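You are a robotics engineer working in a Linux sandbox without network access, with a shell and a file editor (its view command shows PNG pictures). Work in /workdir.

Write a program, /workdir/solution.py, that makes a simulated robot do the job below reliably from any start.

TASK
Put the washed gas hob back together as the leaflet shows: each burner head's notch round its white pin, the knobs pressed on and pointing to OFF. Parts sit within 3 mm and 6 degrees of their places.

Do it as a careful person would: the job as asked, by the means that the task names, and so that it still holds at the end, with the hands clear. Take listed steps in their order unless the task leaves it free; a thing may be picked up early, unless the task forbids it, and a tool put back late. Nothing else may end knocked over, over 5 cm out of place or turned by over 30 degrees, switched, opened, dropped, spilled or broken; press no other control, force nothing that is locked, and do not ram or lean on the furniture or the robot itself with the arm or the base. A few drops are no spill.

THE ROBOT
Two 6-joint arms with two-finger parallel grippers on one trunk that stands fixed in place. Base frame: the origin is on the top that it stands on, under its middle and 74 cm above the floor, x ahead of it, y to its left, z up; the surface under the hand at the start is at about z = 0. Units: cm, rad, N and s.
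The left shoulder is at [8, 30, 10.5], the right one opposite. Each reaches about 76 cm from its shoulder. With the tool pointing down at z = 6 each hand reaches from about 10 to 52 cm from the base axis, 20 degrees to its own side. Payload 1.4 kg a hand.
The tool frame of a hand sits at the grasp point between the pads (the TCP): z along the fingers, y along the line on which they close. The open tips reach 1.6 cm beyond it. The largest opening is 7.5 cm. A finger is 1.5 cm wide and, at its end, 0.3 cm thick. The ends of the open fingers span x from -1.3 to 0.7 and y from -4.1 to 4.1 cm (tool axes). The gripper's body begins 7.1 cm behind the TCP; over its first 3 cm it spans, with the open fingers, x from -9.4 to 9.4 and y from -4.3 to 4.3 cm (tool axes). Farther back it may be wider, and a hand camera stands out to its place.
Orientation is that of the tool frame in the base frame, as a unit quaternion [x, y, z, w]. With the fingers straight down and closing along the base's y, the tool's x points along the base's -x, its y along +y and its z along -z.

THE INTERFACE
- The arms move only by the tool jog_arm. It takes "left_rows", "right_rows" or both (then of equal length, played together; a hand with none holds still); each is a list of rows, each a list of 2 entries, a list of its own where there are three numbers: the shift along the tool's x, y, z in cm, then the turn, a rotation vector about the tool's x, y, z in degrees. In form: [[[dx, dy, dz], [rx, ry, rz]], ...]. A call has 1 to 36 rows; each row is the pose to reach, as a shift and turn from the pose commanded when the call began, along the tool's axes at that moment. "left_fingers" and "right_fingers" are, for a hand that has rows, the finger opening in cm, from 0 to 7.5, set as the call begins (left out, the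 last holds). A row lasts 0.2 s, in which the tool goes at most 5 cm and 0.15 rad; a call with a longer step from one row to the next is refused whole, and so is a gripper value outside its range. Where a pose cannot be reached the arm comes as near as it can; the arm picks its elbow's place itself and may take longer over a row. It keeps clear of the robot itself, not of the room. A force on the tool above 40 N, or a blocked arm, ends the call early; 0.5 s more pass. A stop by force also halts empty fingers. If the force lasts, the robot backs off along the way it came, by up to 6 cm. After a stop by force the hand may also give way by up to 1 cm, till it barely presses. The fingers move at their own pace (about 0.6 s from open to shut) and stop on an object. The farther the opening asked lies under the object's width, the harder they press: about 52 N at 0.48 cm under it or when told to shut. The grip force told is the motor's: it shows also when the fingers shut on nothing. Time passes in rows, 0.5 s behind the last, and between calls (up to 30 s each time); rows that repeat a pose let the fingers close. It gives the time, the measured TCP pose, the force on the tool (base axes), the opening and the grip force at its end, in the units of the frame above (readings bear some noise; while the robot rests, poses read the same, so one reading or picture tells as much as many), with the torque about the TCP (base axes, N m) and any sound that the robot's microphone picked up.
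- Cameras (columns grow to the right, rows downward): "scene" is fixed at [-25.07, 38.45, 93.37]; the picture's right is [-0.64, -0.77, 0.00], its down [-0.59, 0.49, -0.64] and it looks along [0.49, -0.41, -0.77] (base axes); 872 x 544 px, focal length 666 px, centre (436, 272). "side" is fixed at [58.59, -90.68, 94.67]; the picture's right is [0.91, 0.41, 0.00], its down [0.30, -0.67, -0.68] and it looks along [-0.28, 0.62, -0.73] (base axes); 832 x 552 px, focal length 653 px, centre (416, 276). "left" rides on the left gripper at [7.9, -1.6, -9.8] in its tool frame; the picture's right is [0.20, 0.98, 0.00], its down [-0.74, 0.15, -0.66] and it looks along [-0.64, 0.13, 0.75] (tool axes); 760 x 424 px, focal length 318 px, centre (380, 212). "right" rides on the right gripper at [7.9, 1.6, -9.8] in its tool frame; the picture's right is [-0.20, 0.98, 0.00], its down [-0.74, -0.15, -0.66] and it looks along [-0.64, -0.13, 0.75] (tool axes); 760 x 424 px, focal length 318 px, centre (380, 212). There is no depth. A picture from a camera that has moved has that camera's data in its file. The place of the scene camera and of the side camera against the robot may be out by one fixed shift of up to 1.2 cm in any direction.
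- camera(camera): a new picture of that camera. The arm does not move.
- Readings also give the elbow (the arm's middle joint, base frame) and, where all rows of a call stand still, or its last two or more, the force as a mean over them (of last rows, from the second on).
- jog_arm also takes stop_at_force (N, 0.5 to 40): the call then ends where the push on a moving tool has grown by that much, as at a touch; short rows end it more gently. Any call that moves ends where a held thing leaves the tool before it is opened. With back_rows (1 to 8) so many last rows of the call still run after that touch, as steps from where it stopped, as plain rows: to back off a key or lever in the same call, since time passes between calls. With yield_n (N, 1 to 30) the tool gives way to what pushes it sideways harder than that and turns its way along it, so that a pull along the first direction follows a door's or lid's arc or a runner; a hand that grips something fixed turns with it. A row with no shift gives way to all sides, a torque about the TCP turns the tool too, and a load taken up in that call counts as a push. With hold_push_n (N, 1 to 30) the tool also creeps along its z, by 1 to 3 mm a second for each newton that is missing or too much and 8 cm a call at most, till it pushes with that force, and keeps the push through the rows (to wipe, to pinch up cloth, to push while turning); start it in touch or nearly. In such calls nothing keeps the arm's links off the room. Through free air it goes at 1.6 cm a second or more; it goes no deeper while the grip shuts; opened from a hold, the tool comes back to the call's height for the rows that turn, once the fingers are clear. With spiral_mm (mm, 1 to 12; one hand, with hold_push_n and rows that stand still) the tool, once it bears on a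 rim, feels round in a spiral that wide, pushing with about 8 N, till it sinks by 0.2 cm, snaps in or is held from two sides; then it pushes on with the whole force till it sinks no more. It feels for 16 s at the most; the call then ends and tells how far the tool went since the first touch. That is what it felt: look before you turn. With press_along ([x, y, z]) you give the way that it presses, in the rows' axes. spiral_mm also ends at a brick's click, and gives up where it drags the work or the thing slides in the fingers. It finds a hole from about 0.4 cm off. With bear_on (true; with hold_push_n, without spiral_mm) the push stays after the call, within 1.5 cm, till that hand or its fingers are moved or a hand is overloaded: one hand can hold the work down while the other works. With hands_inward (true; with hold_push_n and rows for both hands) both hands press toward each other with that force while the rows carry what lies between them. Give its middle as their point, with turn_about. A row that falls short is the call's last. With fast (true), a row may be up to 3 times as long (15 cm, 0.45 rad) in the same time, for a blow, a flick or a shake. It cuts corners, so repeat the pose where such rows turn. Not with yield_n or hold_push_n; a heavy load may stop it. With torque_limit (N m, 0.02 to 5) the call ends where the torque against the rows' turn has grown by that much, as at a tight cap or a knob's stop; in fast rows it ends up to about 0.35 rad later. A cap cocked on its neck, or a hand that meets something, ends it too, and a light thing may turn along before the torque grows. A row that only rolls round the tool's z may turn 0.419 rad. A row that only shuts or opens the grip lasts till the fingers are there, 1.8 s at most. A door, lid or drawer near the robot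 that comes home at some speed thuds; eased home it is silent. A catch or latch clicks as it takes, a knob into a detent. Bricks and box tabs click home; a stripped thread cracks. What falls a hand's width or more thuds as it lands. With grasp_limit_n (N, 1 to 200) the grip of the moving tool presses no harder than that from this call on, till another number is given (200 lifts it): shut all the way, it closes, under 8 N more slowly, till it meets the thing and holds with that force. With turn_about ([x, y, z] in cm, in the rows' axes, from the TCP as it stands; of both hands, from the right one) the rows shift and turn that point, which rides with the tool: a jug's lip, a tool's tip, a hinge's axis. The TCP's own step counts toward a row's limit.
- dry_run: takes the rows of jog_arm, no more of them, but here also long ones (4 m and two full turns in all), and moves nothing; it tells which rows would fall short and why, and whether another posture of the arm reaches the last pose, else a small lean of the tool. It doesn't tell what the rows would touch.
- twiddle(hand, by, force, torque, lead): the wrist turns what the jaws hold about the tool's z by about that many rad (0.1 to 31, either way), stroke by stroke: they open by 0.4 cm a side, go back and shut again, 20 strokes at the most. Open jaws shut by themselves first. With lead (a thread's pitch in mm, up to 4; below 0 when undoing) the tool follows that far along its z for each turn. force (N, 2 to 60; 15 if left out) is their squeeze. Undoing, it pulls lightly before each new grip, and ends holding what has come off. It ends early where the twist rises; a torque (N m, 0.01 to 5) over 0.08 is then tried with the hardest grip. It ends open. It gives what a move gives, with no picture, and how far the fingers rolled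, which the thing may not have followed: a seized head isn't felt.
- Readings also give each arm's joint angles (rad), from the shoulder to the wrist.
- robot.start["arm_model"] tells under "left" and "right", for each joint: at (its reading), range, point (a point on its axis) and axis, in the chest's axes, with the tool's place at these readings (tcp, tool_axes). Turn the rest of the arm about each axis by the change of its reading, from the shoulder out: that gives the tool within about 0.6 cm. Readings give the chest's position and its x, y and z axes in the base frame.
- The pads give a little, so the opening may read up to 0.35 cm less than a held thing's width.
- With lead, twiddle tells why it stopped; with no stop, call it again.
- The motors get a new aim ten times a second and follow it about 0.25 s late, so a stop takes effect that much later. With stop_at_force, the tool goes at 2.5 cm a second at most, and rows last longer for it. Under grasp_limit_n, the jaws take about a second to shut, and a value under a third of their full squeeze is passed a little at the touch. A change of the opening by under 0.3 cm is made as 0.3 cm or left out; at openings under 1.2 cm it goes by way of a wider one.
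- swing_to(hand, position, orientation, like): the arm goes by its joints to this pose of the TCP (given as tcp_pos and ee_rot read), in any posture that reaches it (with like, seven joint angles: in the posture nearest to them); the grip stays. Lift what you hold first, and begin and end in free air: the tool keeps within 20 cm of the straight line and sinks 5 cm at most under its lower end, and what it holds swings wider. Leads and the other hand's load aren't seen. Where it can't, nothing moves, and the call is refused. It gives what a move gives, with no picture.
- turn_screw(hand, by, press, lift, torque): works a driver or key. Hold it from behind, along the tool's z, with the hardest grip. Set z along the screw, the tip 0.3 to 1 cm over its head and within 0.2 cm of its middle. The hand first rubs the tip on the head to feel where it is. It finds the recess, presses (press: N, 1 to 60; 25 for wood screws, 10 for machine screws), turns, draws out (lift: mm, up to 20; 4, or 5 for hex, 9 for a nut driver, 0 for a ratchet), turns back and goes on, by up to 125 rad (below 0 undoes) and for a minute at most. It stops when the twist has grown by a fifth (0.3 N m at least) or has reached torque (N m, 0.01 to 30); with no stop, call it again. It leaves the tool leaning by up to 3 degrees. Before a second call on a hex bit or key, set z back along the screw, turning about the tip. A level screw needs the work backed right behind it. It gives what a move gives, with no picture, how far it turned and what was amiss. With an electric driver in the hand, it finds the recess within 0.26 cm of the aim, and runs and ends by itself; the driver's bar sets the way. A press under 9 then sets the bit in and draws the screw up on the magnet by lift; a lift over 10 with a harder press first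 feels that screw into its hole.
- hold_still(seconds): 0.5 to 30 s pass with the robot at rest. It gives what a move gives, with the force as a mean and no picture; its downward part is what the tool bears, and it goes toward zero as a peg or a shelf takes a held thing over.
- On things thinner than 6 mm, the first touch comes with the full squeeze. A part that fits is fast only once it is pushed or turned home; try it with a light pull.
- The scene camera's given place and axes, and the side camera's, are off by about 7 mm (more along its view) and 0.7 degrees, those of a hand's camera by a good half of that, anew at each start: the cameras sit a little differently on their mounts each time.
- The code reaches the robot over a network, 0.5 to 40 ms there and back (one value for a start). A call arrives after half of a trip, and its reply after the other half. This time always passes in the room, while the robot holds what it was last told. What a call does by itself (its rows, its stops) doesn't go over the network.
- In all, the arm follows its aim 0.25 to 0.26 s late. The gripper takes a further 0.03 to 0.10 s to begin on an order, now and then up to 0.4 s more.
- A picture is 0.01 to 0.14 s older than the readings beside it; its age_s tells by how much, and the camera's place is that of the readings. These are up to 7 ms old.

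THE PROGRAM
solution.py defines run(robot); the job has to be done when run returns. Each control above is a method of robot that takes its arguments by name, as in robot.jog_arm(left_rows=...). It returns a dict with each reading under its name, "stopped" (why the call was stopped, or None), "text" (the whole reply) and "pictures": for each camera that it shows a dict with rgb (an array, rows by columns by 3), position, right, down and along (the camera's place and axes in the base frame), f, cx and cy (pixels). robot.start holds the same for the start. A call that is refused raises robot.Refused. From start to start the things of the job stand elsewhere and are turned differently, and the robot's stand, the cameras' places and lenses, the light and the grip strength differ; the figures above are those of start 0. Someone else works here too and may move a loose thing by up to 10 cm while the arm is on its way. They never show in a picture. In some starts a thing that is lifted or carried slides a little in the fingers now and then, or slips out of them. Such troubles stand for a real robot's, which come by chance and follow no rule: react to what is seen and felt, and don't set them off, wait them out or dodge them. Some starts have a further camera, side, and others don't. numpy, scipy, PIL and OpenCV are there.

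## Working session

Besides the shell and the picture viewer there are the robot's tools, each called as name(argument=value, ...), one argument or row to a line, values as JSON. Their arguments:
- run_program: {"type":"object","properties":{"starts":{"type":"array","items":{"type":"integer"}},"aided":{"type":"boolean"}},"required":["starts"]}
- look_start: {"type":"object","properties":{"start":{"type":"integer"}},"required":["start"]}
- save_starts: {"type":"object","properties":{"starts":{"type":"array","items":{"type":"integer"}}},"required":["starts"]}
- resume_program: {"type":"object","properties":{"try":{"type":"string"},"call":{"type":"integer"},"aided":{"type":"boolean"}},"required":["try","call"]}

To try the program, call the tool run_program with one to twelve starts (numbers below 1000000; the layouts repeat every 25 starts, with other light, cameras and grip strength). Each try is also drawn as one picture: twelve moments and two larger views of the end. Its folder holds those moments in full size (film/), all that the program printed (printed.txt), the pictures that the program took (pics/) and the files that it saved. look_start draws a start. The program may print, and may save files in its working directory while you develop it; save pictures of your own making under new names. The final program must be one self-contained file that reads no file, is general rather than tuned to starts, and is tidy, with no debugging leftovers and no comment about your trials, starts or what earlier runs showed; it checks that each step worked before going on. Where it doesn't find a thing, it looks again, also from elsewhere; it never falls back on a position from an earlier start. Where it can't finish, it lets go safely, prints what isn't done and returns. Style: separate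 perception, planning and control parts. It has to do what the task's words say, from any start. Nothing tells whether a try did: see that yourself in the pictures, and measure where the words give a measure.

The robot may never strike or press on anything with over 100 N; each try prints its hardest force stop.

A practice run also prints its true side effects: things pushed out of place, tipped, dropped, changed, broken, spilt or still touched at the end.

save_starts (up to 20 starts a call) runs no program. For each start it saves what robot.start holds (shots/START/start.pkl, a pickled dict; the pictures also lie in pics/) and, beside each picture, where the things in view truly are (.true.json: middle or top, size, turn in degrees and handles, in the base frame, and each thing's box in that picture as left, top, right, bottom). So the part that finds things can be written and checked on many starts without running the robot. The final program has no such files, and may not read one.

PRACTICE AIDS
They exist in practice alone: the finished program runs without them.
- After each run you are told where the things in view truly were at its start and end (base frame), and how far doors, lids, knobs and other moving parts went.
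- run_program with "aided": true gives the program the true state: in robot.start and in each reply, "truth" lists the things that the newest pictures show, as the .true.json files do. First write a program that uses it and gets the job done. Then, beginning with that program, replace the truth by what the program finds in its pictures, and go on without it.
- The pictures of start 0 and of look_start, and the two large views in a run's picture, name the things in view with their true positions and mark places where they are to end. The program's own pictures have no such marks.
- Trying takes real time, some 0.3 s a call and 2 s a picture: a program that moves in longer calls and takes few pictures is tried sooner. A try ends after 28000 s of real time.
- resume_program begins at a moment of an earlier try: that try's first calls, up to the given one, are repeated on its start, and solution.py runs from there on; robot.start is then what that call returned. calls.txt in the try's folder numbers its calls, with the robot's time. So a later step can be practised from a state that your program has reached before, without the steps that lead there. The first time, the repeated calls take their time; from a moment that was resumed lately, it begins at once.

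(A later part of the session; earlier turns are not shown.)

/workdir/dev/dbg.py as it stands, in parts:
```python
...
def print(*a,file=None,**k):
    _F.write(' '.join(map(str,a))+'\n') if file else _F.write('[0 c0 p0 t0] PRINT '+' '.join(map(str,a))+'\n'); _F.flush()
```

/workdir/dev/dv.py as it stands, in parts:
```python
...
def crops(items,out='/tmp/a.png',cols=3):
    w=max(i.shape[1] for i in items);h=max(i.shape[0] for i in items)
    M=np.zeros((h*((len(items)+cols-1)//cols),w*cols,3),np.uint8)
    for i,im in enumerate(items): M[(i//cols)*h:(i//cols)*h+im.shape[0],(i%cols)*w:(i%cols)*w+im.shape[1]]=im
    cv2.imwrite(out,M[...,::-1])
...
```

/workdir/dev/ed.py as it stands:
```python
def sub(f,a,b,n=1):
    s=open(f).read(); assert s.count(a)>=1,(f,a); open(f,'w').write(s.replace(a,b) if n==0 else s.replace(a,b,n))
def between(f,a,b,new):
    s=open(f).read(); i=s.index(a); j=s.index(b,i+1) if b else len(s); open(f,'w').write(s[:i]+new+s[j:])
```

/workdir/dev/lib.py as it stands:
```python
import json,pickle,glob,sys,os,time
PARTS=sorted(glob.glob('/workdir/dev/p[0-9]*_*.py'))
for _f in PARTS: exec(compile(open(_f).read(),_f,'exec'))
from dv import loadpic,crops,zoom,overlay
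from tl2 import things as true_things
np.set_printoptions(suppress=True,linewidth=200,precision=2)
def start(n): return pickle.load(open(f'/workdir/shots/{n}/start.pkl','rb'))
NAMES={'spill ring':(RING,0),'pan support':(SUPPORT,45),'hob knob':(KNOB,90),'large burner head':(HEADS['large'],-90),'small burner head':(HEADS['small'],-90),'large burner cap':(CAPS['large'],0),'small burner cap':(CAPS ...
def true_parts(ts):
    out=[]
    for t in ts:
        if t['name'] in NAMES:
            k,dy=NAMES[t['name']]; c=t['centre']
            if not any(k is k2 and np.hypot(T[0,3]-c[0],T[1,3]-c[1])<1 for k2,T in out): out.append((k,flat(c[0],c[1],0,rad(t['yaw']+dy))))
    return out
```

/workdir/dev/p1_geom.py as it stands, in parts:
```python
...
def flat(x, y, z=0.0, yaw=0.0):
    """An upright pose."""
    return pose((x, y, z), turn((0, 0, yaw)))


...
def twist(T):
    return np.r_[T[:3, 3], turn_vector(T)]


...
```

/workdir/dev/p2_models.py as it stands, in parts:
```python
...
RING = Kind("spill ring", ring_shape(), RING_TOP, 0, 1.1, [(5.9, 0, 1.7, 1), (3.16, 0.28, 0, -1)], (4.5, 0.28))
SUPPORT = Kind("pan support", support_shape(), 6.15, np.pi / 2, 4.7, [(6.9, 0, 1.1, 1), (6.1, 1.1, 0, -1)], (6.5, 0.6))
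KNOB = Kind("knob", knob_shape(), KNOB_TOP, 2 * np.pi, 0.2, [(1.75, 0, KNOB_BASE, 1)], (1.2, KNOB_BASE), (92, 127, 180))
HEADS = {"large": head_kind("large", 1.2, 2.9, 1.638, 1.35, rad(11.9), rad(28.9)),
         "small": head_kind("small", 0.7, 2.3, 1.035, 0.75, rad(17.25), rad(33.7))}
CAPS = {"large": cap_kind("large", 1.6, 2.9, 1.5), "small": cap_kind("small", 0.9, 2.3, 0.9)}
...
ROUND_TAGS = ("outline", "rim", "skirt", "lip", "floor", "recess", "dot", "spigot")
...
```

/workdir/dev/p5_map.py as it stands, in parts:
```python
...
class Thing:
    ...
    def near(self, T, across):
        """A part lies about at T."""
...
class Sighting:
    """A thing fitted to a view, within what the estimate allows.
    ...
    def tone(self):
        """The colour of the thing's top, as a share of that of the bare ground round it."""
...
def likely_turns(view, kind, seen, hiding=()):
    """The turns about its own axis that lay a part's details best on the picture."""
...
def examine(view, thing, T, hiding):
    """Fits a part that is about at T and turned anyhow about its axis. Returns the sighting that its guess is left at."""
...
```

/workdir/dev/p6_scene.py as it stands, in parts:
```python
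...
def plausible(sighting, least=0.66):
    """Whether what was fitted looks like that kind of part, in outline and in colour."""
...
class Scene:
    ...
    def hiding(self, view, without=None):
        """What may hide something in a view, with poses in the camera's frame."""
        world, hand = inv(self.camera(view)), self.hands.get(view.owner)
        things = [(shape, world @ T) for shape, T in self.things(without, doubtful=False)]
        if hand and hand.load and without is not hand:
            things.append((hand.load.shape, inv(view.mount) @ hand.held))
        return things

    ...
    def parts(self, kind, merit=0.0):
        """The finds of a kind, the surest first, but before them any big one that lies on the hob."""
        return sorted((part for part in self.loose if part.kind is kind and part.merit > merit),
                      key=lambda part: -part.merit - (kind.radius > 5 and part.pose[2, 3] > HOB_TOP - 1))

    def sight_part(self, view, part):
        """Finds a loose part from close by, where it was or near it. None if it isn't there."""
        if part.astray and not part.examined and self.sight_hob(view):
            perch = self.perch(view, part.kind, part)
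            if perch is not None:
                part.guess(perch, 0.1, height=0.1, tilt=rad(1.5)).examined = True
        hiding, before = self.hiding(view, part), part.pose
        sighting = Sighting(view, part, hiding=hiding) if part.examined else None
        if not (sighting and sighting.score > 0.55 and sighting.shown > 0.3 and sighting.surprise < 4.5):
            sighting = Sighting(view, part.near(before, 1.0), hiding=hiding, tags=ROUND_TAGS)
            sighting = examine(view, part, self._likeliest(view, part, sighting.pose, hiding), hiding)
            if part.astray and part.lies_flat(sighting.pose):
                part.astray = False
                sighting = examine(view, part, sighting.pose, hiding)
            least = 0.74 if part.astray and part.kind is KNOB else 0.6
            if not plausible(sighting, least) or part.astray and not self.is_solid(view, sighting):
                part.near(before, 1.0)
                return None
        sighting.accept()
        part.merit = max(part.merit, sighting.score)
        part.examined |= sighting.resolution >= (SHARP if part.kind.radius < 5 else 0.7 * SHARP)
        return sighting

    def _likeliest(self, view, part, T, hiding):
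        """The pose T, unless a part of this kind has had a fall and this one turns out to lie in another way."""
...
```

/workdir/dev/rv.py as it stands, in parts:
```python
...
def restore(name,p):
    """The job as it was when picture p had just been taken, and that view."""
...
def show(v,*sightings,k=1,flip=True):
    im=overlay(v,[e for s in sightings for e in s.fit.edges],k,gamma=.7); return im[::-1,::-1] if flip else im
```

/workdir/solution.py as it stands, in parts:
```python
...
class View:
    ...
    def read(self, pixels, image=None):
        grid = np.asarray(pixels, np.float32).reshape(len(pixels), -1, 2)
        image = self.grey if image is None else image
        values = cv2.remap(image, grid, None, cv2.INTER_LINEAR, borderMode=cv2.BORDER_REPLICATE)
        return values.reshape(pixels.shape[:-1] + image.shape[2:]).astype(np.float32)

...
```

```bash
cd /workdir/dev; sed -n 1,80p p5_map.py; sed -n 142,230p p5_map.py; W=200 ./tr 026_start39 '.' 0 2000 | grep -B3 -A14 "c261 p80 t398\] MISHAP" | cut -c1-200
```

```text
# ======================================================================================
# Perception: where the things are, and how the cameras and arms err
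# ======================================================================================


class Estimate:
    """A Kalman filter. Each owner (a thing, an arm or a fixed camera) has some numbers in it."""

    def __init__(self):
        self.mean, self.covariance, self.owners = np.zeros(0), np.zeros((0, 0)), []

    def index(self, owner):
        return np.flatnonzero([other == owner for other in self.owners])

    def of(self, owner):
        return self.mean[self.index(owner)]

    def forget(self, owner):
        keep = np.array([other != owner for other in self.owners], bool)
        self.mean, self.covariance = self.mean[keep], self.covariance[np.ix_(keep, keep)]
        self.owners = [other for other in self.owners if other != owner]

    def enter(self, owner, mean, spread):
        self.forget(owner)
        self.mean = np.r_[self.mean, mean]
        self.covariance = block_diag(self.covariance, np.diag(np.square(spread)))
        self.owners += [owner] * len(spread)


class Thing:
    """The hob or a part. Its numbers in the estimate are its place and how it is turned from its first guess.

    A part that has gone `astray` may lie at any height and askew; any other lies flat on the table.
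    """

    def __init__(self, estimate, kind, astray=False):
        self.estimate, self.kind, self.shape, self.astray = estimate, kind, kind.shape, astray
        self.axes, self.merit, self.examined = np.eye(3), 0.0, False

    def place(self, v):
        return pose(v[:3], self.axes @ turn(v[3:]))

    @property
    def pose(self):
        return self.place(self.estimate.of(self))

    @property
    def doubtful(self):
        """Whether it is an unconfirmed find of the kind that is often mistaken."""
        return self.astray and not self.examined and self.merit < 1

    @property
    def toppled(self):
        return bool(self.kind.topples) and tilt_of(self.pose) > TOPPLED

    def guess(self, T, across, yaw=rad(10), height=0.02, tilt=rad(0.2)):
        """Forgets what was known of its place: it is at T, give or take these spreads."""
        self.axes = T[:3, :3]
        self.estimate.enter(self, np.r_[T[:3, 3], 0, 0, 0],
                            [across, across, height, tilt, tilt, yaw if self.kind.period else 1e-3])
        return self

    def defer(self):
        """Lets other finds of its kind go first. Before its next turn, the table and the part are looked at afresh."""
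        self.merit, self.examined = 0.5, False

    def lies_flat(self, T):
        return abs(T[2, 3]) < 0.7 and tilt_of(T) < rad(8 if self.kind.radius < 5 else 3)

    def near(self, T, across):
        """A part lies about at T."""
        if self.astray:
            lowest = apply(T, self.shape.samples[:, :3])[:, 2].min()
            if lowest < 0.6:
                return self.guess(shifted(T, -lowest * UP), across, height=0.35, tilt=rad(12))
            return self.guess(T, across, height=1.2, tilt=rad(12))
        height, tilt = (0.12, 0.3) if self.kind.radius < 5 else (0.4, 0.6)
        return self.guess(flat(*T[:2, 3], 0, yaw_of(T)), across, height=height, tilt=rad(tilt))


    def agreement(self, *tags):
        """How well the thing's edges of these tags are borne out."""
        edges = self.fit.edges[0]
        chosen = edges.tagged(*tags)
        return edges.agreement()[chosen].sum() / (chosen.sum() + 1)

    def outdoes(self, other):
        """Whether it is clearly the better fit, in the share and in the number of edge samples that are borne out."""
        own, others = (each.fit.edges[0].agreement().sum() for each in (self, other))
        return self.score > other.score + 0.06 and own > 1.08 * others

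    def shows(self, *tags):
        """Whether enough of these edges should be in the picture to judge by."""
        return self.fit.edges[0].tagged(*tags).sum() > 7

    def merit(self):
        merit = self.score + self.agreement("mark", "notch") / 4 + self.shows("spigot") * (self.agreement("spigot") - 0.45) / 3
        facing = unit(inv(self.seen)[:3, 3])[2]
        if self.thing.kind.family == "cap" and abs(facing) > 0.2:
            merit -= 0.3 * (self.is_smooth(CAP_RIM if facing > 0 else CAP_BOTTOM) != (facing > 0))
        return merit

    def is_smooth(self, z):
        """Whether the thing's face at this height shows no dark line, such as a spigot casts."""
        around = turns(2, rad(range(0, 360, 6)))[:, 0]
        points = apply(self.seen, np.concatenate([r * around for r in np.arange(0.2, self.thing.kind.radius - 0.9, 0.1)]) + z * UP)
        points = points[self.view.in_sight(points, self.targets[0].others(self.fit.x))]
        level = np.log(self.view.grey + 20)
        dip = cv2.GaussianBlur(level, (0, 0), 2) - cv2.GaussianBlur(level, (0, 0), 0.8)
        return not len(points) or np.quantile(self.view.read(self.view.pixels(points), dip), 0.99) < 0.125

    def support(self):
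        """Like the score, but edges that fall on one another in the picture count once."""
        edges = self.fit.edges[0]
        firm = (edges.sign != 0) | (not edges.shape.dark)
        cells = np.round(edges.at[firm] / max(3, 0.4 * self.resolution)) @ (1, 1e4)
        _, cell, counts = np.unique(cells, return_inverse=True, return_counts=True)
        return (edges.agreement()[firm] / counts[cell]).sum() / (len(counts) + 1)

    def accept(self):
        """Lets the estimate learn from this sighting."""
        estimate = self.thing.estimate
        gain = np.linalg.solve(self.root, self.slopes @ estimate.covariance[self.index]).T
        estimate.mean = estimate.mean + gain @ self.fit.x
        estimate.covariance = estimate.covariance + gain @ (self.fit.covariance - np.eye(6)) @ gain.T

    @property
    def resolution(self):
        """Pixels to the cm."""
        return self.view.f / self.seen[2, 3]

    def tone(self):
        """The colour of the thing's top, as a share of that of the bare ground round it."""
        kind, hiding = self.thing.kind, self.targets[0].others(self.fit.x)
        around = turns(2, rad(range(0, 360, 9)))[:, 0]
        face = kind.face[0] * around + kind.face[1] * UP
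        ground = np.concatenate([(kind.radius + gap + 2 * self.thing.astray) * around for gap in (1.3, 2.1, 2.9)])
        colours = []
        for points, others in ((face, hiding), (ground, [*hiding, (kind.shape, self.seen)])):
            points = apply(self.seen, points)
            points = points[self.view.in_sight(points, others)]
            if not len(points):
                return np.ones(3)
            colours.append(np.median(self.view.read(self.view.pixels(points), self.view.rgb), axis=0) + 1)
        return colours[0] / colours[1]

    @property
    def pose(self):
        """The thing's pose as this camera has it; the arm that took the picture errs alike nearby."""
        return self.view.place(self.thing.estimate.of(self.view.owner)) @ self.seen


class Plan:
    """A view laid flat on level planes, to search them for outlines."""

    def __init__(self, view, camera, cell, reach=85):
        self.view, self.camera, self.cell = view, camera, cell
        xs, ys = np.arange(-30, reach, 2.0), np.arange(-reach - 20, reach + 21, 2.0)
        coarse = np.stack(np.meshgrid(xs, ys, [2.0], indexing="ij"), -1)[:, :, 0]
        sight = coarse - camera[:3, 3]
        usable = view.in_sight(apply(inv(camera), coarse.reshape(-1, 3))).reshape(coarse.shape[:2])
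        usable &= -sight[..., 2] > 0.28 * norm(sight)
        self.grid = np.zeros((0, 0, 2))
        if usable.any():
            low, high = coarse[usable].min(0)[:2] - 8, coarse[usable].max(0)[:2] + 8
            self.grid = np.stack(np.meshgrid(*(np.arange(a, b, cell) for a, b in zip(low, high)), indexing="ij"), -1)
            self.grid = self.grid.astype(np.float32)
            blur = 0.35 * cell * view.f / np.quantile(norm(sight[usable]), 0.2)
            self.image = cv2.GaussianBlur(np.log(view.grey + 30), (0, 0), max(blur, 0.4))
[621 c258 p79 t392] === serve the large burner's pan support rss 303 cpu 74
[630 c261 p80 t398]     hob None
[632 c261 p80 t398] comb right she(58,-52)0.56 kkn(59,-49)0.58 kkn(17,-21)0.79 kkn(18,-61)0.88
[632 c261 p80 t398] MISHAP in watch the pan support isn't where it was
[0 c0 p0 t0] PRINT Trying again: the pan support isn't where it was.
[632 c261 p80 t398] RECOVER right None w 7.47 at [ 26.51 -73.15   9.25]
[632 c261 p80 t398] === serve the large burner's pan support rss 303 cpu 76
[637 c264 p81 t403]     hob None
[639 c264 p81 t403] comb right she(58,-52)0.56 kkn(59,-49)0.58 kkn(17,-21)0.79 kkn(18,-61)0.88 psu(26,-74)0.79
[643 c267 p82 t406]     hob None
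[644 c267 p82 t406] comb right she(58,-52)0.56 kkn(59,-49)0.58 kkn(17,-21)0.79 kkn(18,-61)0.88 psu(26,-74)0.79
[651 c270 p83 t412]     hob None
[651 c270 p83 t412] comb right she(58,-52)0.56 kkn(59,-49)0.58 kkn(17,-21)0.79 kkn(18,-61)0.88 psu(26,-74)0.79
[660 c274 p84 t419]     hob None
[661 c274 p84 t419] comb right she(58,-52)0.56 kkn(59,-49)0.58 kkn(17,-21)0.79 kkn(18,-61)0.88 psu(27,-74)0.80
[670 c278 p85 t427]     hob None
[671 c278 p85 t427] comb right she(58,-52)0.56 kkn(59,-49)0.58 kkn(17,-21)0.79 kkn(18,-61)0.88 psu(27,-74)0.80
[677 c281 p86 t431]   watch pan support sc 0.90 n 112 sur 1.8 dbt 3.07 (26.56 -73.70 0.44 | -0.8 0.5 52.8) in tool (2.95 -0.04 8.26 | -
```

```bash
cd /workdir/dev; sed -n 230,338p p5_map.py; cat > s53.py <<'E'
from rv import *
j,v=restore('026_start39',80); sc=j.scene
part=sc.parts(SUPPORT)[0]; hiding=sc.hiding(v,part); before=part.pose
print(twist(before))
s=Sighting(v, part.near(before, 1.0), hiding=hiding, tags=ROUND_TAGS); print(s.score,s.shown,twist(s.pose))
s=examine(v, part, sc._likeliest(v, part, s.pose, hiding), hiding); print(s.score,s.shown,twist(s.pose),s.tone(),s.resolution,plausible(s,0.6))
crops([show(v,s)],cols=1)
E
./py s53.py
```

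```text
            self.image = cv2.GaussianBlur(np.log(view.grey + 30), (0, 0), max(blur, 0.4))

    def edges(self, z, faint):
        """Direction towards the brighter side, and strength from 0 to 1, of the edges on the plane at z."""
        points = apply(inv(self.camera), np.dstack([self.grid, np.full(self.grid.shape[:2], z)]))
        pixels = self.view.pixels(points)
        level = cv2.GaussianBlur(self.view.read(pixels, self.image), (0, 0), 0.6)
        gx, gy = (cv2.Sobel(level, cv2.CV_32F, *d, ksize=3) / 4 for d in ((0, 1), (1, 0)))
        size = np.hypot(gx, gy) + 1e-6
        return gx / size, gy / size, np.minimum(size / faint, 1) * (self.view.inside(pixels) & (points[..., 2] > 1))

    @staticmethod
    def facing(edges, angle, signed):
        gx, gy, strength = edges
        match = gx * np.float32(np.cos(angle)) + gy * np.float32(np.sin(angle))
        match = np.square(np.square(np.square(np.maximum(match, 0) if signed else match)))
        return cv2.dilate((match * strength).astype(np.float32), cv2.getStructuringElement(cv2.MORPH_CROSS, (3, 3)))

    def fetch(self, layer, offset):
        """For each cell, the layer's value at that offset from it."""
        i, j = np.round(np.divide(offset, self.cell))
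        return cv2.warpAffine(layer, np.float32([[1, 0, -j], [0, 1, -i]]), layer.shape[::-1], flags=cv2.INTER_NEAREST)

    def circles(self, circles, signed, level=0.0):
        """For each cell, how well it is the middle of circles (radius, z of near half, z of far half, bright side)."""
        total, count = 0, 24
        away = self.grid - self.camera[:2, 3].astype(np.float32)
        for radius, near, far, bright in circles:
            edges = [self.edges(level + z, 0.2 if signed else 0.1) for z in (near, far)]
            for a in np.arange(count) * 2 * np.pi / count:
                out = np.array([np.cos(a), np.sin(a)], np.float32)
                halves = [self.fetch(self.facing(e, a + np.pi * (bright < 0), signed), radius * out) for e in edges]
                total = total + np.where(away @ out < -radius, *halves)
        return total / (count * len(circles))

    def peaks(self, scores, least, most):
        top = (scores >= cv2.dilate(scores, np.ones((11, 11), np.uint8))) & (scores > least)
        found = sorted(zip(scores[top].tolist(), self.grid[top].tolist()), reverse=True)
        return found[:most]

    def hobs(self):
        """The likeliest poses of the hob, the best first."""
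        if not self.grid.size:
            return []
        edges = self.edges(HOB_TOP, 0.1)
        burners = [self.circles([*HOB.circles, (1.9 if size == "large" else 1.3, CUP_TOP, CUP_TOP, 1),
                                 (1.4 if size == "large" else 0.8, CUP_TOP, CUP_TOP, 1)], False, HOB_TOP) for size in BURNERS]
        found = []
        for yaw in rad(np.arange(-90, 91, 2.0)):
            axes, total = turn((0, 0, yaw))[:2, :2], 0
            for k in (0, 1):
                layer = self.facing(edges, yaw + k * np.pi / 2, False)
                along = np.linspace(-0.95, 0.95, 16)[:, None] * HOB_HALF[1 - k] * axes[:, 1 - k]
                side = sum(self.fetch(layer, offset) for offset in along) / 16
                total = total + sum(self.fetch(side, sign * HOB_HALF[k] * axes[:, k]) for sign in (1, -1))
            total = total + 2 * sum(self.fetch(layer, axes @ at) for layer, at in zip(burners, BURNERS.values()))
            found += [(score, *at, yaw) for score, at in self.peaks(total, 1.0, 2)]
        distinct = []
        for _, x, y, yaw in sorted(found, reverse=True):
            if all(np.hypot(x - T[0, 3], y - T[1, 3]) + 20 * abs(yaw - yaw_of(T)) > 3 for T in distinct):
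                distinct.append(flat(x, y, HOB_TOP, yaw))
        return distinct[:5]


def likely_turns(view, kind, seen, hiding=()):
    """The turns about its own axis that lay a part's details best on the picture."""
    step = rad({"head": 2, "support": 5, "knob": 10}[kind.family])
    angles = np.arange(0, kind.period - 1e-6, step)
    scores = []
    for angle in angles:
        agreement = Edges(view, kind.shape, seen @ flat(0, 0, 0, angle), hiding, TURNED_TAGS).measure(3).agreement(1.5)
        scores.append(agreement.sum() / (len(agreement) + 3))
    scores = np.array(scores)
    peaks = np.flatnonzero((scores >= np.roll(scores, 1)) & (scores >= np.roll(scores, -1)))
    return angles[peaks[np.argsort(-scores[peaks])[:3]]]


def examine(view, thing, T, hiding):
    """Fits a part that is about at T and turned anyhow about its axis. Returns the sighting that its guess is left at."""
    kind = thing.kind
    sighting = Sighting(view, thing.near(T, 3.0), hiding=hiding, tags=ROUND_TAGS, start=T)
    if not kind.period or sighting.score < 0.3 or kind.family == "head" and sighting.resolution < SHARP:
        return sighting
    options = [sighting.pose @ flat(0, 0, 0, angle) for angle in likely_turns(view, kind, sighting.seen, hiding)]
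    trials = [Sighting(view, thing.near(option, 3.0), hiding=hiding, start=option) for option in options]
    best = int(np.argmax([trial.merit() for trial in trials]))
    thing.near(options[best], 3.0)
    return trials[best]


def fallen_poses(kind, askew):
    """How a part may lie on the ground after a fall; if `askew`, also where something props it up."""
    tilts = (0, *kind.topples, 14, 32) if askew else (0, *kind.topples)
    return [shifted(kind.lying(turn((0, 0, rad(heading))) @ turn((rad(tilt), 0, 0))), -0.7 * UP * (tilt in (14, 32)))
            for tilt in tilts for heading in range(0, 360, 360 if tilt % 180 == 0 else 30 if tilt > 32 else 45)]


def likely_poses(view, camera, kind, poses, reach):
    """Shifts these poses of a part by up to `reach` to where its outline best matches a view. Gives the best first."""
    bare, found = copy.copy(view), []
    bare.blockers = []
    for T in poses:
        seen = inv(camera) @ T
        edges = Edges(bare, kind.shape, seen, tags=ROUND_TAGS)
        if len(edges.at) > 0.6 * edges.total:
            shift, share = best_shift([edges], reach * view.f / seen[2, 3])
            ray = camera[:3, :3] @ view.rays(view.pixels(seen[None, :3, 3]) + shift)[0]
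            found.append((share, pose(camera[:3, 3] + ray * (T - camera)[2, 3] / min(ray[2], -0.1), T[:3, :3])))
    return [T for share, T in sorted(found, key=lambda each: -each[0]) if share > 0.4]
[ 26.46 -73.75   0.     0.     0.     0.92]
0.682771678782636 0.6071428571428571 [ 26.52 -74.34   0.2    0.     0.02   0.92]
0.520439541720655 0.7544910179640718 [ 26.5  -74.33   0.13  -0.01   0.     0.91] [0.15 0.15 0.16] 18.006551238460077 False
```

```bash
cd /workdir/dev; cat s25.py; cat > x9.py <<'E'
from ed import *
f='p6_scene.py'
sub(f,'''        if not (sighting and sighting.score > 0.55 and sighting.shown > 0.3 and sighting.surprise < 4.5):
            sighting = Sighting(view, part.near(before, 1.0), hiding=hiding, tags=ROUND_TAGS)
''','''        if not (sighting and sighting.score > (0.55 if sighting.shown > 0.3 else 0.72) and sighting.surprise < 4.5):
            part.near(before, 1.0)
            sighting = max((Sighting(view, part, hiding=hiding, tags=tags) for tags in (ROUND_TAGS, None)), key=Sighting.merit)
''')
E
./py s25.py 026 > /tmp/before.txt 2>&1; ./py x9.py; ./py s25.py 026 > /tmp/after.txt 2>&1; wc -l /tmp/before.txt; diff /tmp/before.txt /tmp/after.txt | head -70
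```

```text
from rv import *
import re
# replays every first close look of some batches
for d in sorted(sum((glob.glob(f'/workdir/runs/{b}_*') for b in sys.argv[1].split(',')),[])):
    name=os.path.basename(d); out=''
    for l in open(d+'/trace.txt'):
        m=re.match(r'\[\d+ c\d+ p(\d+).*?\]\s+watch (.*) sc (\S+) n .* dbt (\S+) \((\S+) (\S+)',l)
        if not m: continue
        kind=KN[m[2]]; j,v=restore(name,int(m[1])); sc=j.scene; at=np.array([m[5],m[6]],float)
        part=min(sc.parts(kind),key=lambda q:norm(q.pose[:2,3]-at))
        if part.examined: continue
        s=sc.sight_part(v,part)
        if s is None or s.score<float(m[3])-0.03 or norm(s.pose[:2,3]-at)>0.2: print(name,m[1],kind.name,m[3],s and (s.score,s.pose[:3,3],at))
        else: out+=' %s%.2f'%(kind.family[0],s.tone().mean())
    print(name,out,flush=True)
8 /tmp/before.txt
```

```bash
cd /workdir/dev; cat > s53.py <<'E'
from rv import *
for name,p,k in (('026_start39',80,SUPPORT),('028_start51',156,SUPPORT),('024_start26',104,SUPPORT),('024_start29',94,SUPPORT),('023_start45',53,CAPS['large']),('026_start48',70,CAPS['small']),('026_start60',32,HEADS['large']),('026_start61',25,RING),('024_start27',23,RING),('023_start26',127,KNOB)):
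    j,v=restore(name,p); sc=j.scene
    part=sc.parts(k)[0]; s=sc.sight_part(v,part); print(name,p,s and (round(s.score,2),twist(s.pose)))
E
./py s53.py; cat /tmp/after.txt
```

```text
026_start39 80 None
028_start51 156 (np.float64(0.8), array([ 42.63, -12.18,   5.04,   0.01,  -0.  ,  -2.38]))
024_start26 104 (np.float64(0.77), array([ 38.43, -68.77,   0.3 ,  -0.01,   0.  ,   0.99]))
024_start29 94 (np.float64(0.89), array([30.88, 86.05,  0.56,  0.01, -0.01,  0.71]))
023_start45 53 (np.float64(0.85), array([ 29.35, -44.38,  -0.05,  -0.  ,  -0.  ,   0.  ]))
026_start48 70 None
026_start60 32 None
026_start61 25 None
024_start27 23 None
023_start26 127 None
026_start38  r0.25 r0.25 r0.20 h0.75 h0.65 h0.76 h0.63 c0.34 c0.27 s0.14 s0.22 k0.14 k0.11 k0.14
026_start39  r0.19 r0.26 h0.64 h1.35 c0.27 c0.26 s0.12 s0.15 k0.13 k0.18 k0.14
026_start40  r0.29 r0.27 r0.22 h0.64 h0.67 h0.65 h0.61 c0.27 c0.24 c0.25 s0.19 s0.20 k0.14 k0.22
026_start46  r0.30 r0.22 h0.72 h0.56 c0.30 c0.24 s0.17 s0.15 k0.14 k0.14 k0.18 k0.19
026_start47  r0.26 r0.17 h0.64 h0.62 c0.31 c0.38 s0.10 s0.17 k0.17 k0.15
026_start48  r0.18 r0.26 h0.66 h0.58 c0.24 c0.29 c0.27 s0.18 s0.16 k0.13 k0.14
026_start60  r0.19 r0.31 h0.70 h0.67 h0.69 c0.36 c0.33 c0.33 s0.19 s0.15 s0.16 k0.18 k0.21
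026_start61  r0.38 r0.20 r0.19 h1.16 h0.71 c0.26 c0.35 s0.18 s0.15 k0.18 k0.20 k0.13
```

```bash
cd /workdir/dev; cat > s54.py <<'E'
from rv import *
j,v=restore('026_start39',80); sc=j.scene
part=sc.parts(SUPPORT)[0]; hiding=sc.hiding(v,part); before=part.pose
s0=Sighting(v,part,hiding=hiding); print('prior',s0.score,s0.shown,twist(s0.pose))
part.near(before,1.0)
S=[Sighting(v, part, hiding=hiding, tags=t) for t in (ROUND_TAGS,None)]
for s in S: print(s.score,s.shown,twist(s.pose))
T=S[1].pose
r=Sighting(v, part.near(T, 3.0), hiding=hiding, tags=ROUND_TAGS, start=T); print(r.score,twist(r.pose))
s=examine(v, part, T, hiding); print(s.score,s.shown,twist(s.pose),s.tone(),s.resolution,plausible(s,0.6))
crops([show(v,s0),show(v,S[1]),show(v,s)],cols=2)
E
./py s54.py
```

```text
prior 0.8896298097193437 0.725609756097561 [ 26.36 -73.82   0.56  -0.02   0.01   0.91]
0.682771678782636 0.6071428571428571 [ 26.52 -74.34   0.2    0.     0.02   0.92]
0.8896298097193437 0.725609756097561 [ 26.36 -73.82   0.56  -0.02   0.01   0.91]
0.6814438534822688 [ 26.35 -74.23   0.37   0.     0.     0.89]
0.5369221431802368 0.7588235294117647 [ 26.36 -74.2    0.32  -0.01   0.01   0.94] [0.13 0.13 0.15] 18.23121934280808 False
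```

```bash
cd /workdir/dev; cat > x9.py <<'E'
from ed import *
sub('p5_map.py','''    options = [sighting.pose @ flat(0, 0, 0, angle) for angle in likely_turns(view, kind, sighting.seen, hiding)]
''','''    options = [sighting.pose @ flat(0, 0, 0, angle) for angle in likely_turns(view, kind, sighting.seen, hiding)]
    options += [T] if kind is SUPPORT else []
''')
E
./py x9.py; ./py s53.py; ./py s25.py 025,028
```

```text
026_start39 80 (np.float64(0.89), array([ 26.34, -73.79,   0.49,  -0.02,   0.01,   0.91]))
028_start51 156 (np.float64(0.8), array([ 42.63, -12.18,   5.04,   0.01,  -0.  ,  -2.38]))
024_start26 104 (np.float64(0.77), array([ 38.43, -68.77,   0.3 ,  -0.01,   0.  ,   0.99]))
024_start29 94 (np.float64(0.89), array([30.88, 86.05,  0.56,  0.01, -0.01,  0.71]))
023_start45 53 (np.float64(0.85), array([ 29.35, -44.38,  -0.05,  -0.  ,  -0.  ,   0.  ]))
026_start48 70 None
026_start60 32 None
026_start61 25 None
024_start27 23 None
023_start26 127 None
025_start32  r0.26 r0.24 h0.77 h0.53 c0.28 c0.22 c0.24 s0.17 s0.17 k0.16 k0.14 k0.12
025_start33  r0.23 r0.20 r0.22 h0.83 h0.63 c0.29 c0.26 s0.19 s0.16 k0.21 k0.21
025_start35 156 large burner cap 0.83 None
025_start35  r0.27 r0.22 h0.67 h0.51 c0.34
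025_start36 78 large burner cap 0.71 (np.float64(0.6452489576823555), array([42.53, 48.84,  8.06]), array([42.84, 48.91]))
025_start36 109 large burner cap 0.74 (np.float64(0.5969595551016895), array([42.4 , 48.88,  8.  ]), array([42.03, 48.6 ]))
025_start36 140 large burner cap 0.90 (np.float64(0.9370207605284316), array([42.35, 48.81,  8.06]), array([41.89, 29.64]))
025_start36 148 large burner cap 0.64 (np.float64(0.6524428160818), array([39.84, 27.3 ,  7.36]), array([40.46, 27.51]))
025_start36 162 large burner cap 0.73 (np.float64(0.7172006209245282), array([42.31, 48.88,  8.03]), array([42.62, 49.2 ]))
025_start36 188 large burner cap 0.81 (np.float64(0.7237609151293577), array([38.54, 46.95, 10.58]), array([35.92, 42.4 ]))
025_start36 205 large burner cap 0.75 (np.float64(0.6629648467179001), array([40.21, 45.49,  9.52]), array([36.85, 44.39]))
025_start36  r0.23 r0.25 h0.73 h0.71 c0.25
025_start37 88 small burner cap 0.92 (np.float64(0.8804970810075942), array([27.79,  0.7 , -0.46]), array([27.88,  0.66]))
025_start37  r0.20 r0.23 h0.66 h0.59 c0.33 c0.29 c0.34 s0.16 s0.17 k0.16 k0.15
025_start50  r0.22 r0.23 h0.84 h0.79 c0.32 c0.30 s0.20 s0.13 k0.11 k0.12
025_start59  r0.30 r0.22 h0.76 h0.52 c0.25 c0.32 s0.13 s0.14 k0.23 k0.16
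025_start66  r0.44 r0.16 r0.16 h0.69 h0.53 h0.74 c0.32 c0.33 c0.38 s0.15 s0.16 s0.16 s0.12 s0.14 k0.23 k0.12
028_start49  r0.27 r0.21 r0.26 h0.91 h0.55 h0.88 c0.26 c0.26 s0.17 s0.19 s0.18 s0.18 k0.16 k0.23
028_start51  r0.19 r0.33 r0.36 h0.68 h0.72 h0.65 h0.96 c0.26 c0.27 s0.17 s0.16 s0.17 s0.15 s0.17 s0.28 s0.19 k0.25 k0.14 k0.17
028_start54  r0.26 r0.23 r0.25 h1.17 h0.52 h0.78 c0.32 c0.29 s0.12 s0.29 s0.19 s0.17 k0.19 k0.20 k0.15
028_start57  r0.23 r0.25 r0.27 h0.67 h0.58 h1.00 c0.33 c0.24 s0.15 s0.15 s0.16 s0.16 k0.16 k0.15
028_start84  r0.53 r0.20 r0.41 h0.78 h0.52 h1.17 c0.25 c0.31 s0.14 s0.33 s0.31 s0.14 k0.23 k0.17
028_start86  r0.26 r0.23 r0.25 h0.74 h0.74 h1.18 c0.34 c0.27 s0.13 s0.16 s0.16 s0.16 s0.15 k0.17 k0.19 k0.14
```

```bash
cd /workdir/dev; python3 build.py; cat build.py; cat > lint.py <<'E'
import ast,re,collections,sys
src=open('/workdir/solution.py').read(); tree=ast.parse(src)
words=collections.Counter(n.id for n in ast.walk(tree) if isinstance(n,ast.Name) and isinstance(n.ctx,ast.Load))
words+=collections.Counter(n.attr for n in ast.walk(tree) if isinstance(n,ast.Attribute) and isinstance(n.ctx,ast.Load))
for n in ast.walk(tree):
    if isinstance(n,(ast.FunctionDef,ast.ClassDef)) and not words[n.name] and not n.name.startswith('__'): print('unused def',n.name,n.lineno)
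    if isinstance(n,ast.Name) and isinstance(n.ctx,ast.Store) and not words[n.id] and n.id!='_': print('unused name',n.id,n.lineno)
    if isinstance(n,ast.Attribute) and isinstance(n.ctx,ast.Store) and not words[n.attr]: print('unused attr',n.attr,n.lineno)
    if isinstance(n,(ast.Import,ast.ImportFrom)):
        for a in n.names:
            if not words[a.asname or a.name]: print('unused import',a.name)
    if isinstance(n,ast.FunctionDef):
        loads={m.id for m in ast.walk(n) if isinstance(m,ast.Name) and isinstance(m.ctx,ast.Load)}
        for m in ast.walk(n):
            if isinstance(m,ast.Name) and isinstance(m.ctx,ast.Store) and m.id not in loads and m.id!='_': print('unused local',n.name,m.id)
        for a in n.args.args:
            if a.arg not in loads and a.arg!='self': print('unused arg',n.name,a.arg)
L=src.split('\n'); print(len(L),'lines; over 120:',sum(len(l)>120 for l in L),'over 125:',sum(len(l)>125 for l in L),'max',max(map(len,L)))
print('no docstring:',[n.name for n in ast.walk(tree) if isinstance(n,(ast.FunctionDef,ast.ClassDef)) and not ast.get_docstring(n) and n.end_lineno-n.lineno>6 and n.name!='__init__'])
E
./py lint.py; cat p1_geom.py; sed -n 89,200p p2_models.py
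```

```text
2641 lines
import glob,sys
src=''.join(open(f).read().rstrip('\n')+'\n\n\n' for f in sorted(glob.glob('/workdir/dev/p[0-9]*_*.py')))
src=src.rstrip('\n')+'\n'
for extra in sys.argv[1:]: src+='\n\n'+open('/workdir/dev/'+extra).read()
open('/workdir/solution.py','w').write(src); compile(src,'solution.py','exec'); print(len(src.splitlines()),'lines')
unused def run 2635
2642 lines; over 120: 40 over 125: 18 max 131
no docstring: ['hob_shape', 'ring_shape', 'support_shape', 'knob_shape', 'cap_shape', 'head_shape', 'edges', '_take', 'view', 'find_hob', 'at_seat']
import contextlib
import copy
import functools
import itertools

import cv2
import numpy as np
from scipy.linalg import block_diag
from scipy.sparse.csgraph import dijkstra
from scipy.spatial import ConvexHull
from scipy.spatial.transform import Rotation

# ======================================================================================
# Geometry: poses are 4x4 matrices, lengths are in cm
# ======================================================================================

UP = np.array([0.0, 0.0, 1.0])
rad = np.radians


def pose(position=(0, 0, 0), rotation=None):
    T = np.eye(4)
    T[:3, 3] = position
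    if rotation is not None:
        T[:3, :3] = rotation
    return T


def turn(vector):
    return cv2.Rodrigues(np.asarray(vector, float))[0]


def turn_vector(R):
    return Rotation.from_matrix(R[:3, :3]).as_rotvec()


def flat(x, y, z=0.0, yaw=0.0):
    """An upright pose."""
    return pose((x, y, z), turn((0, 0, yaw)))


def inv(T):
    return pose(-T[:3, :3].T @ T[:3, 3], T[:3, :3].T)


def apply(T, points):
    return np.asarray(points, float) @ T[:3, :3].T + T[:3, 3]


def shifted(T, shift):
    return pose(T[:3, 3] + shift, T[:3, :3])


def yaw_of(T):
    return np.arctan2(T[1, 0] - T[0, 1], T[0, 0] + T[1, 1])


def tilt_of(T):
    return np.arccos(np.clip(T[2, 2], -1, 1))


def wrap(angle, period=2 * np.pi):
    return (angle + period / 2) % period - period / 2


def norm(v):
    return np.linalg.norm(v, axis=-1)


def unit(v):
    return v / (norm(v)[..., None] + 1e-12)


def twist(T):
    return np.r_[T[:3, 3], turn_vector(T)]


def from_twist(v):
    return pose(v[:3], turn(v[3:]))


class Tube:
    """An upright cylinder, hollow if it has an inner radius."""

    def __init__(self, radius, z0, z1, inner=0.0, at=(0.0, 0.0)):
        self.radius, self.z0, self.z1, self.inner, self.at = radius, z0, z1, inner, np.array(at, float)
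        self.bounds = np.r_[self.at - radius, z0], np.r_[self.at + radius, z1]

    def entry(self, origin, rays, shrink):
        """Ray parameter at which each ray enters the solid (inf where it misses)."""
        o, d = origin[:2] - self.at, rays[:, :2]
        a, b = (d * d).sum(1) + 1e-12, d @ o

        def span(r):
            square = b * b - a * (o @ o - r * r)
            root = np.sqrt(np.maximum(square, 0))
            return (-b - root) / a, (-b + root) / a, square > 0

        dz = np.where(np.abs(rays[:, 2]) < 1e-9, 1e-9, rays[:, 2])
        ta, tb = (self.z0 + shrink - origin[2]) / dz, (self.z1 - shrink - origin[2]) / dz
        near, far, hit = span(self.radius - shrink)
        near = np.maximum(np.maximum(near, np.minimum(ta, tb)), 0)
        far = np.minimum(far, np.maximum(ta, tb))
        if self.inner:
            near_in, far_in, hit_in = span(self.inner + shrink)
            near = np.where(hit_in & (near >= near_in) & (near < far_in), far_in, near)
        return np.where(hit & (near < far), near, np.inf)

    def distance(self, points):
        r, z = norm(points[..., :2] - self.at), points[..., 2]
        across = np.maximum(r - self.radius, self.inner - r) if self.inner else r - self.radius
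        along = np.maximum(z - self.z1, self.z0 - z)
        return np.where((across > 0) & (along > 0), np.hypot(across, along), np.maximum(across, along))


class Rod:
    """Everything within a radius of a line segment."""

    def __init__(self, a, b, radius):
        self.a, self.span, self.radius = np.asarray(a, float), np.subtract(b, a), radius
        self.bounds = np.minimum(a, b) - radius, np.maximum(a, b) + radius

    def entry(self, origin, rays, shrink):
        """Where each ray passes closest to the rod's axis, if it goes through the rod."""
        squares, offset = (rays * rays).sum(1), self.a - origin

        def across(v):
            return v - rays * ((rays @ v) / squares)[:, None]

        a, b = across(offset), across(self.span)
        s = np.clip(-(a * b).sum(1) / ((b * b).sum(1) + 1e-9), 0, 1)[:, None]
        t = ((offset + s * self.span) * rays).sum(1) / squares
        return np.where((norm(a + s * b) < self.radius - shrink) & (t > 0), t, np.inf)

    def distance(self, points):
        s = np.clip((points - self.a) @ self.span / (self.span @ self.span + 1e-9), 0, 1)
        return norm(points - self.a - s[..., None] * self.span) - self.radius


class Block:
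    """The convex hull of some corners."""

    def __init__(self, corners):
        self.corners = np.asarray(corners, float)
        self.planes = np.unique(ConvexHull(self.corners).equations.round(5), axis=0)
        self.bounds = self.corners.min(0), self.corners.max(0)

    @classmethod
    def box(cls, xs, ys, zs, T=np.eye(4)):
        return cls(apply(T, [(x, y, z) for x in xs for y in ys for z in zs]))

    def entry(self, origin, rays, shrink):
        rate = rays @ self.planes[:, :3].T
        rate = np.where(np.abs(rate) < 1e-9, 1e-9, rate)
        t = -(self.planes[:, :3] @ origin + self.planes[:, 3] + shrink) / rate
        near = np.maximum(np.where(rate < 0, t, -np.inf).max(1), 0)
        far = np.where(rate > 0, t, np.inf).min(1)
        return np.where(near < far, near, np.inf)

    def distance(self, points):
        return (points @ self.planes[:, :3].T + self.planes[:, 3]).max(-1)


class Shape:
    """A rigid thing: the solids it is made of and samples of the edges that show in a picture.

    Each sample has a point, a tangent, a direction towards its brighter side (or zero) and a tag.
    """

    def __init__(self, solids=(), dark=False):
        self.dark = dark
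        self.solids, self.limbs, self.tags = list(solids), [], []
        self.samples = np.zeros((0, 10))

    def _tag(self, tag):
        if tag not in self.tags:
            self.tags.append(tag)
        return self.tags.index(tag)

    def numbers(self, tags):
        return [i for i, tag in enumerate(self.tags) if tag in tags]

    def _add(self, points, tangents, bright, tag):
        rows = np.c_[points, tangents, bright, np.full(len(points), self._tag(tag))]
        self.samples = np.r_[self.samples, rows]

    def circle(self, radius, z, count, at=(0, 0), bright=0, tag="outline", gap=0.0):
        """bright: +1 if brighter outside, -1 if inside; gap: half the angle left out round +x."""
        a = gap + (np.arange(count) + 0.5) / count * 2 * (np.pi - gap)
        out = np.c_[np.cos(a), np.sin(a), 0 * a]
        self._add(radius * out + (*at, z), np.cross(UP, out), bright * out, tag)

    def line(self, a, b, count, bright=(0, 0, 0), tag="outline", T=np.eye(4)):
        a, b = apply(T, [a, b])
        s = (np.arange(count)[:, None] + 0.5) / count
        self._add(a + s * (b - a), np.tile(unit(b - a), (count, 1)), np.tile(T[:3, :3] @ bright, (count, 1)), tag)

    def limb(self, radius, z0, z1, count, at=(0, 0), bright=0, tag="outline"):
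        """The two lines along which an upright cylinder turns away from the viewer."""
        self.limbs.append((radius, z0, z1, count, np.array(at, float), bright, self._tag(tag)))

    def spigot(self, radius, length):
        """A peg underneath. From above it is in the shade, so its edges count only from below or edge-on."""
        self.solids.append(Tube(radius, 0, length))
        self.circle(radius, 0, 20, tag="spigot")
        self.limb(radius, 0, length, 3, tag="spigot")

    def edges(self, eye):
        rows = [self.samples]
        for radius, z0, z1, count, at, bright, tag in self.limbs:
            d = eye[:2] - at
            z = z0 + (np.arange(count) + 0.5) / count * (z1 - z0)
            for sign in (-1, 1):
                a = np.arctan2(d[1], d[0]) + sign * np.arccos(min(1.0, radius / (norm(d) + 1e-9)))
                out = np.array([np.cos(a), np.sin(a), 0])
                row = np.tile(np.r_[at + radius * out[:2], 0, UP, bright * out, tag], (count, 1))
                row[:, 2] = z
                rows.append(row)
        rows = np.concatenate(rows)
        return rows[(eye[2] < 0.25 * norm(eye)) | ~np.isin(rows[:, 9], self.numbers(["spigot"]))]

    def entry(self, T, origin, rays, shrink=0.03):
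        origin, rays = apply(inv(T), origin), rays @ T[:3, :3]
        return np.min([solid.entry(origin, rays, shrink) for solid in self.solids], axis=0)

    def distance(self, T, points):
        """From each point to the shape; beyond a hand's width it is only a lower bound."""
        points = apply(inv(T), points)
        low, high = np.min([s.bounds[0] for s in self.solids], 0), np.max([s.bounds[1] for s in self.solids], 0)
        distance = np.maximum(low - points, points - high).max(-1)
        near = distance < 9
        if near.any():
            distance[near] = np.min([solid.distance(points[near]) for solid in self.solids], axis=0)
        return distance


    for s in (1, -1):
        shape.line((0.2 - length, s * half, ridge), (length - 0.2, s * half, ridge), 10, tag="bar")
        shape.line((s * length, 0.15 - half, ridge), (s * length, half - 0.15, ridge), 3, tag="bar")
        for y in (0.445, -0.445):
            shape.line((s * 1.635, y, 1.9), (s * 1.635, y, ridge), 4, tag="bar")
        shape.line((mark[0], s * mark[2], KNOB_TOP), (mark[1], s * mark[2], KNOB_TOP), 6, (0, -s, 0), "mark")
        shape.line((mark[s < 0], -mark[2], KNOB_TOP), (mark[s < 0], mark[2], KNOB_TOP), 2, (s, 0, 0), "mark")
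    return shape


def cap_shape(radius, spigot):
    shape = Shape(dark=True)
    shape.solids.append(Tube(radius, CAP_BOTTOM, CAP_RIM))
    shape.spigot(spigot, CAP_BOTTOM)
    shape.circle(radius, CAP_BOTTOM, 56, tag="skirt")
    shape.circle(radius, CAP_RIM, 56, tag="rim")
    shape.limb(radius, CAP_BOTTOM, CAP_RIM, 2)
    return shape


def head_shape(radius, recess, spigot, notch, first_slot):
    shape, floor = Shape(), 1.66
    shape.slots = np.linspace(first_slot, 2 * np.pi - first_slot, 19)
    shape.solids += [Tube(radius, HEAD_BOTTOM, HEAD_TOP, recess), Tube(radius, HEAD_BOTTOM, floor)]
    shape.spigot(spigot, HEAD_BOTTOM)
    shape.circle(radius, HEAD_BOTTOM, 40, gap=notch)
    shape.limb(radius, HEAD_BOTTOM, HEAD_TOP, 4)
    shape.circle(recess, HEAD_TOP, 28, tag="recess")
    shape.circle(0.487, 1.8, 14, bright=1, tag="dot")
    for a in (shape.slots[1:] + shape.slots[:-1]) / 2:
        shape.line((radius, -0.15, HEAD_TOP), (radius, 0.15, HEAD_TOP), 2, T=flat(0, 0, 0, a))
    for s in (1, -1):
        for a in shape.slots:
            T = flat(0, 0, 0, a)
            shape.line((radius - 0.3, s * 0.08, HEAD_TOP), (radius - 0.05, s * 0.08, HEAD_TOP), 1, (0, s, 0), "slot", T)
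            shape.line((radius, s * 0.08, HEAD_TOP - 0.55), (radius, s * 0.08, HEAD_TOP - 0.2), 1, (0, s, 0), "slot", T)
        shape.line((radius - 0.85, 0, HEAD_TOP), (radius - 0.05, 0, HEAD_TOP), 4, tag="notch", T=flat(0, 0, 0, s * notch))
    shape.line((radius - 0.9, -0.3, HEAD_TOP), (radius - 0.9, 0.3, HEAD_TOP), 4, tag="notch")
    return shape


def finger_shape(sign):
    """One finger of a shut gripper, in the tool's frame."""
    shape = Shape(dark=True)
    levels = [np.array([(x, sign * y, z) for x in (back, front) for y in (inner, outer)])
              for z, back, front, inner, outer in FINGER_LEVELS]
    for lower, upper in zip(levels, levels[1:]):
        shape.solids.append(Block(np.r_[lower, upper]))
        for a, b in zip(lower, upper):
            shape.line(a, b, 12)
    for i, j in ((0, 1), (2, 3), (0, 2), (1, 3)):
        shape.line(levels[0][i], levels[0][j], 2)
    shape.solids.append(Block.box((-8, 0.85), (sign * 0.2, sign * 2.5), (-9, -5.2)))
    return shape


class Kind:
    """A kind of thing. `period` is the turn after which it is the same again (0 if it is round).

    `circles` are what it is first spotted by: (radius, z of the near half, z of the far half, bright side).
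    `face` is a circle (radius, z) on its top, where its colour is read.
    `topples` are the tilts, in degrees, at which it may come to lie after a fall.
    """

    def __init__(self, name, shape, height, period, weight, circles, face, topples=()):
        self.name, self.family, self.shape, self.weight = name, name.split()[-1], shape, weight
        self.radius, self.height, self.period, self.circles, self.face = circles[0][0], height, period, circles, face
        self.topples, self.waist = topples, np.mean(circles[0][1:3]) * UP

    def lying(self, R):
        """The pose in which it is turned by R and touches the ground, with its waist above the origin."""
        return pose((*-(R @ self.waist)[:2], -(self.shape.samples[:, :3] @ R[2]).min()), R)


def head_kind(size, weight, radius, recess, *details):
    return Kind(size + " burner head", head_shape(radius, recess, *details), HEAD_TOP, 2 * np.pi, weight,
                [(radius, HEAD_BOTTOM, HEAD_TOP, 1), (recess, HEAD_TOP, HEAD_TOP, 1)], (recess + 0.4, HEAD_TOP), (37, 90, 180))


def cap_kind(size, weight, radius, spigot):
    return Kind(size + " burner cap", cap_shape(radius, spigot), 1.5, 0, weight,
                [(radius, CAP_BOTTOM - 0.2, CAP_RIM, 1)], (radius - 0.6, CAP_RIM), (90, 180))


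FINGERS = {sign: finger_shape(sign) for sign in (1, -1)}
PALM = Shape([Block.box((-9, 0.8), (-6.5, 6.5), (-12, -6.5))])
MAST = Shape([Tube(5.0, 0, 5), Rod((0, 0, 5), (-1, 0, 10), 3.6), Rod((-1, 0, 8), (-16, 0, 57), 2.2),
              Rod((-16, 0, 57), (-15, 0, 70), 2.4), Rod((-13, -4, 69), (-13, 4, 69), 4.8)])
SLOPES = [Block([(x, y, z) for y in ends for x, z in ((12.5, -5), (36, -5), (36, 22), (29, 22))])
          for ends in ((-150, 150), (-31, 29), (64, 150), (-150, -63))]
BACKDROP = Shape(SLOPES[:1])
STANDS = Shape([*SLOPES[1:], Block.box((-17, 36), (80, 150), (-5, 15))])  # the leaflets and the next table's tall things
WALL = Shape([Block.box((WALL_AT, 60), (-150, 150), (-5, 90)), Block.box((WALL_AT - 2.3, 60), (-150, 150), (9, 13))])
HOB = Kind("hob", hob_shape(), CUP_TOP, 2 * np.pi, 0, [(FLANGE, 0, FLANGE_TOP, 1)], (2.5, FLANGE_TOP))
RING = Kind("spill ring", ring_shape(), RING_TOP, 0, 1.1, [(5.9, 0, 1.7, 1), (3.16, 0.28, 0, -1)], (4.5, 0.28))
SUPPORT = Kind("pan support", support_shape(), 6.15, np.pi / 2, 4.7, [(6.9, 0, 1.1, 1), (6.1, 1.1, 0, -1)], (6.5, 0.6))
KNOB = Kind("knob", knob_shape(), KNOB_TOP, 2 * np.pi, 0.2, [(1.75, 0, KNOB_BASE, 1)], (1.2, KNOB_BASE), (92, 127, 180))
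HEADS = {"large": head_kind("large", 1.2, 2.9, 1.638, 1.35, rad(11.9), rad(28.9)),
         "small": head_kind("small", 0.7, 2.3, 1.035, 0.75, rad(17.25), rad(33.7))}
CAPS = {"large": cap_kind("large", 1.6, 2.9, 1.5), "small": cap_kind("small", 0.9, 2.3, 0.9)}
CAP_PLACES = {CAPS[size]: flat(*at, CAP_SEAT) for size, at in BURNERS.items()}
ROUND_TAGS = ("outline", "rim", "skirt", "lip", "floor", "recess", "dot", "spigot")
TURNED_TAGS = ("prong", "bar", "mark", "slot", "notch")
TOPPLED = rad(25)
KINDS = [RING, *HEADS.values(), *CAPS.values(), SUPPORT, KNOB]
```

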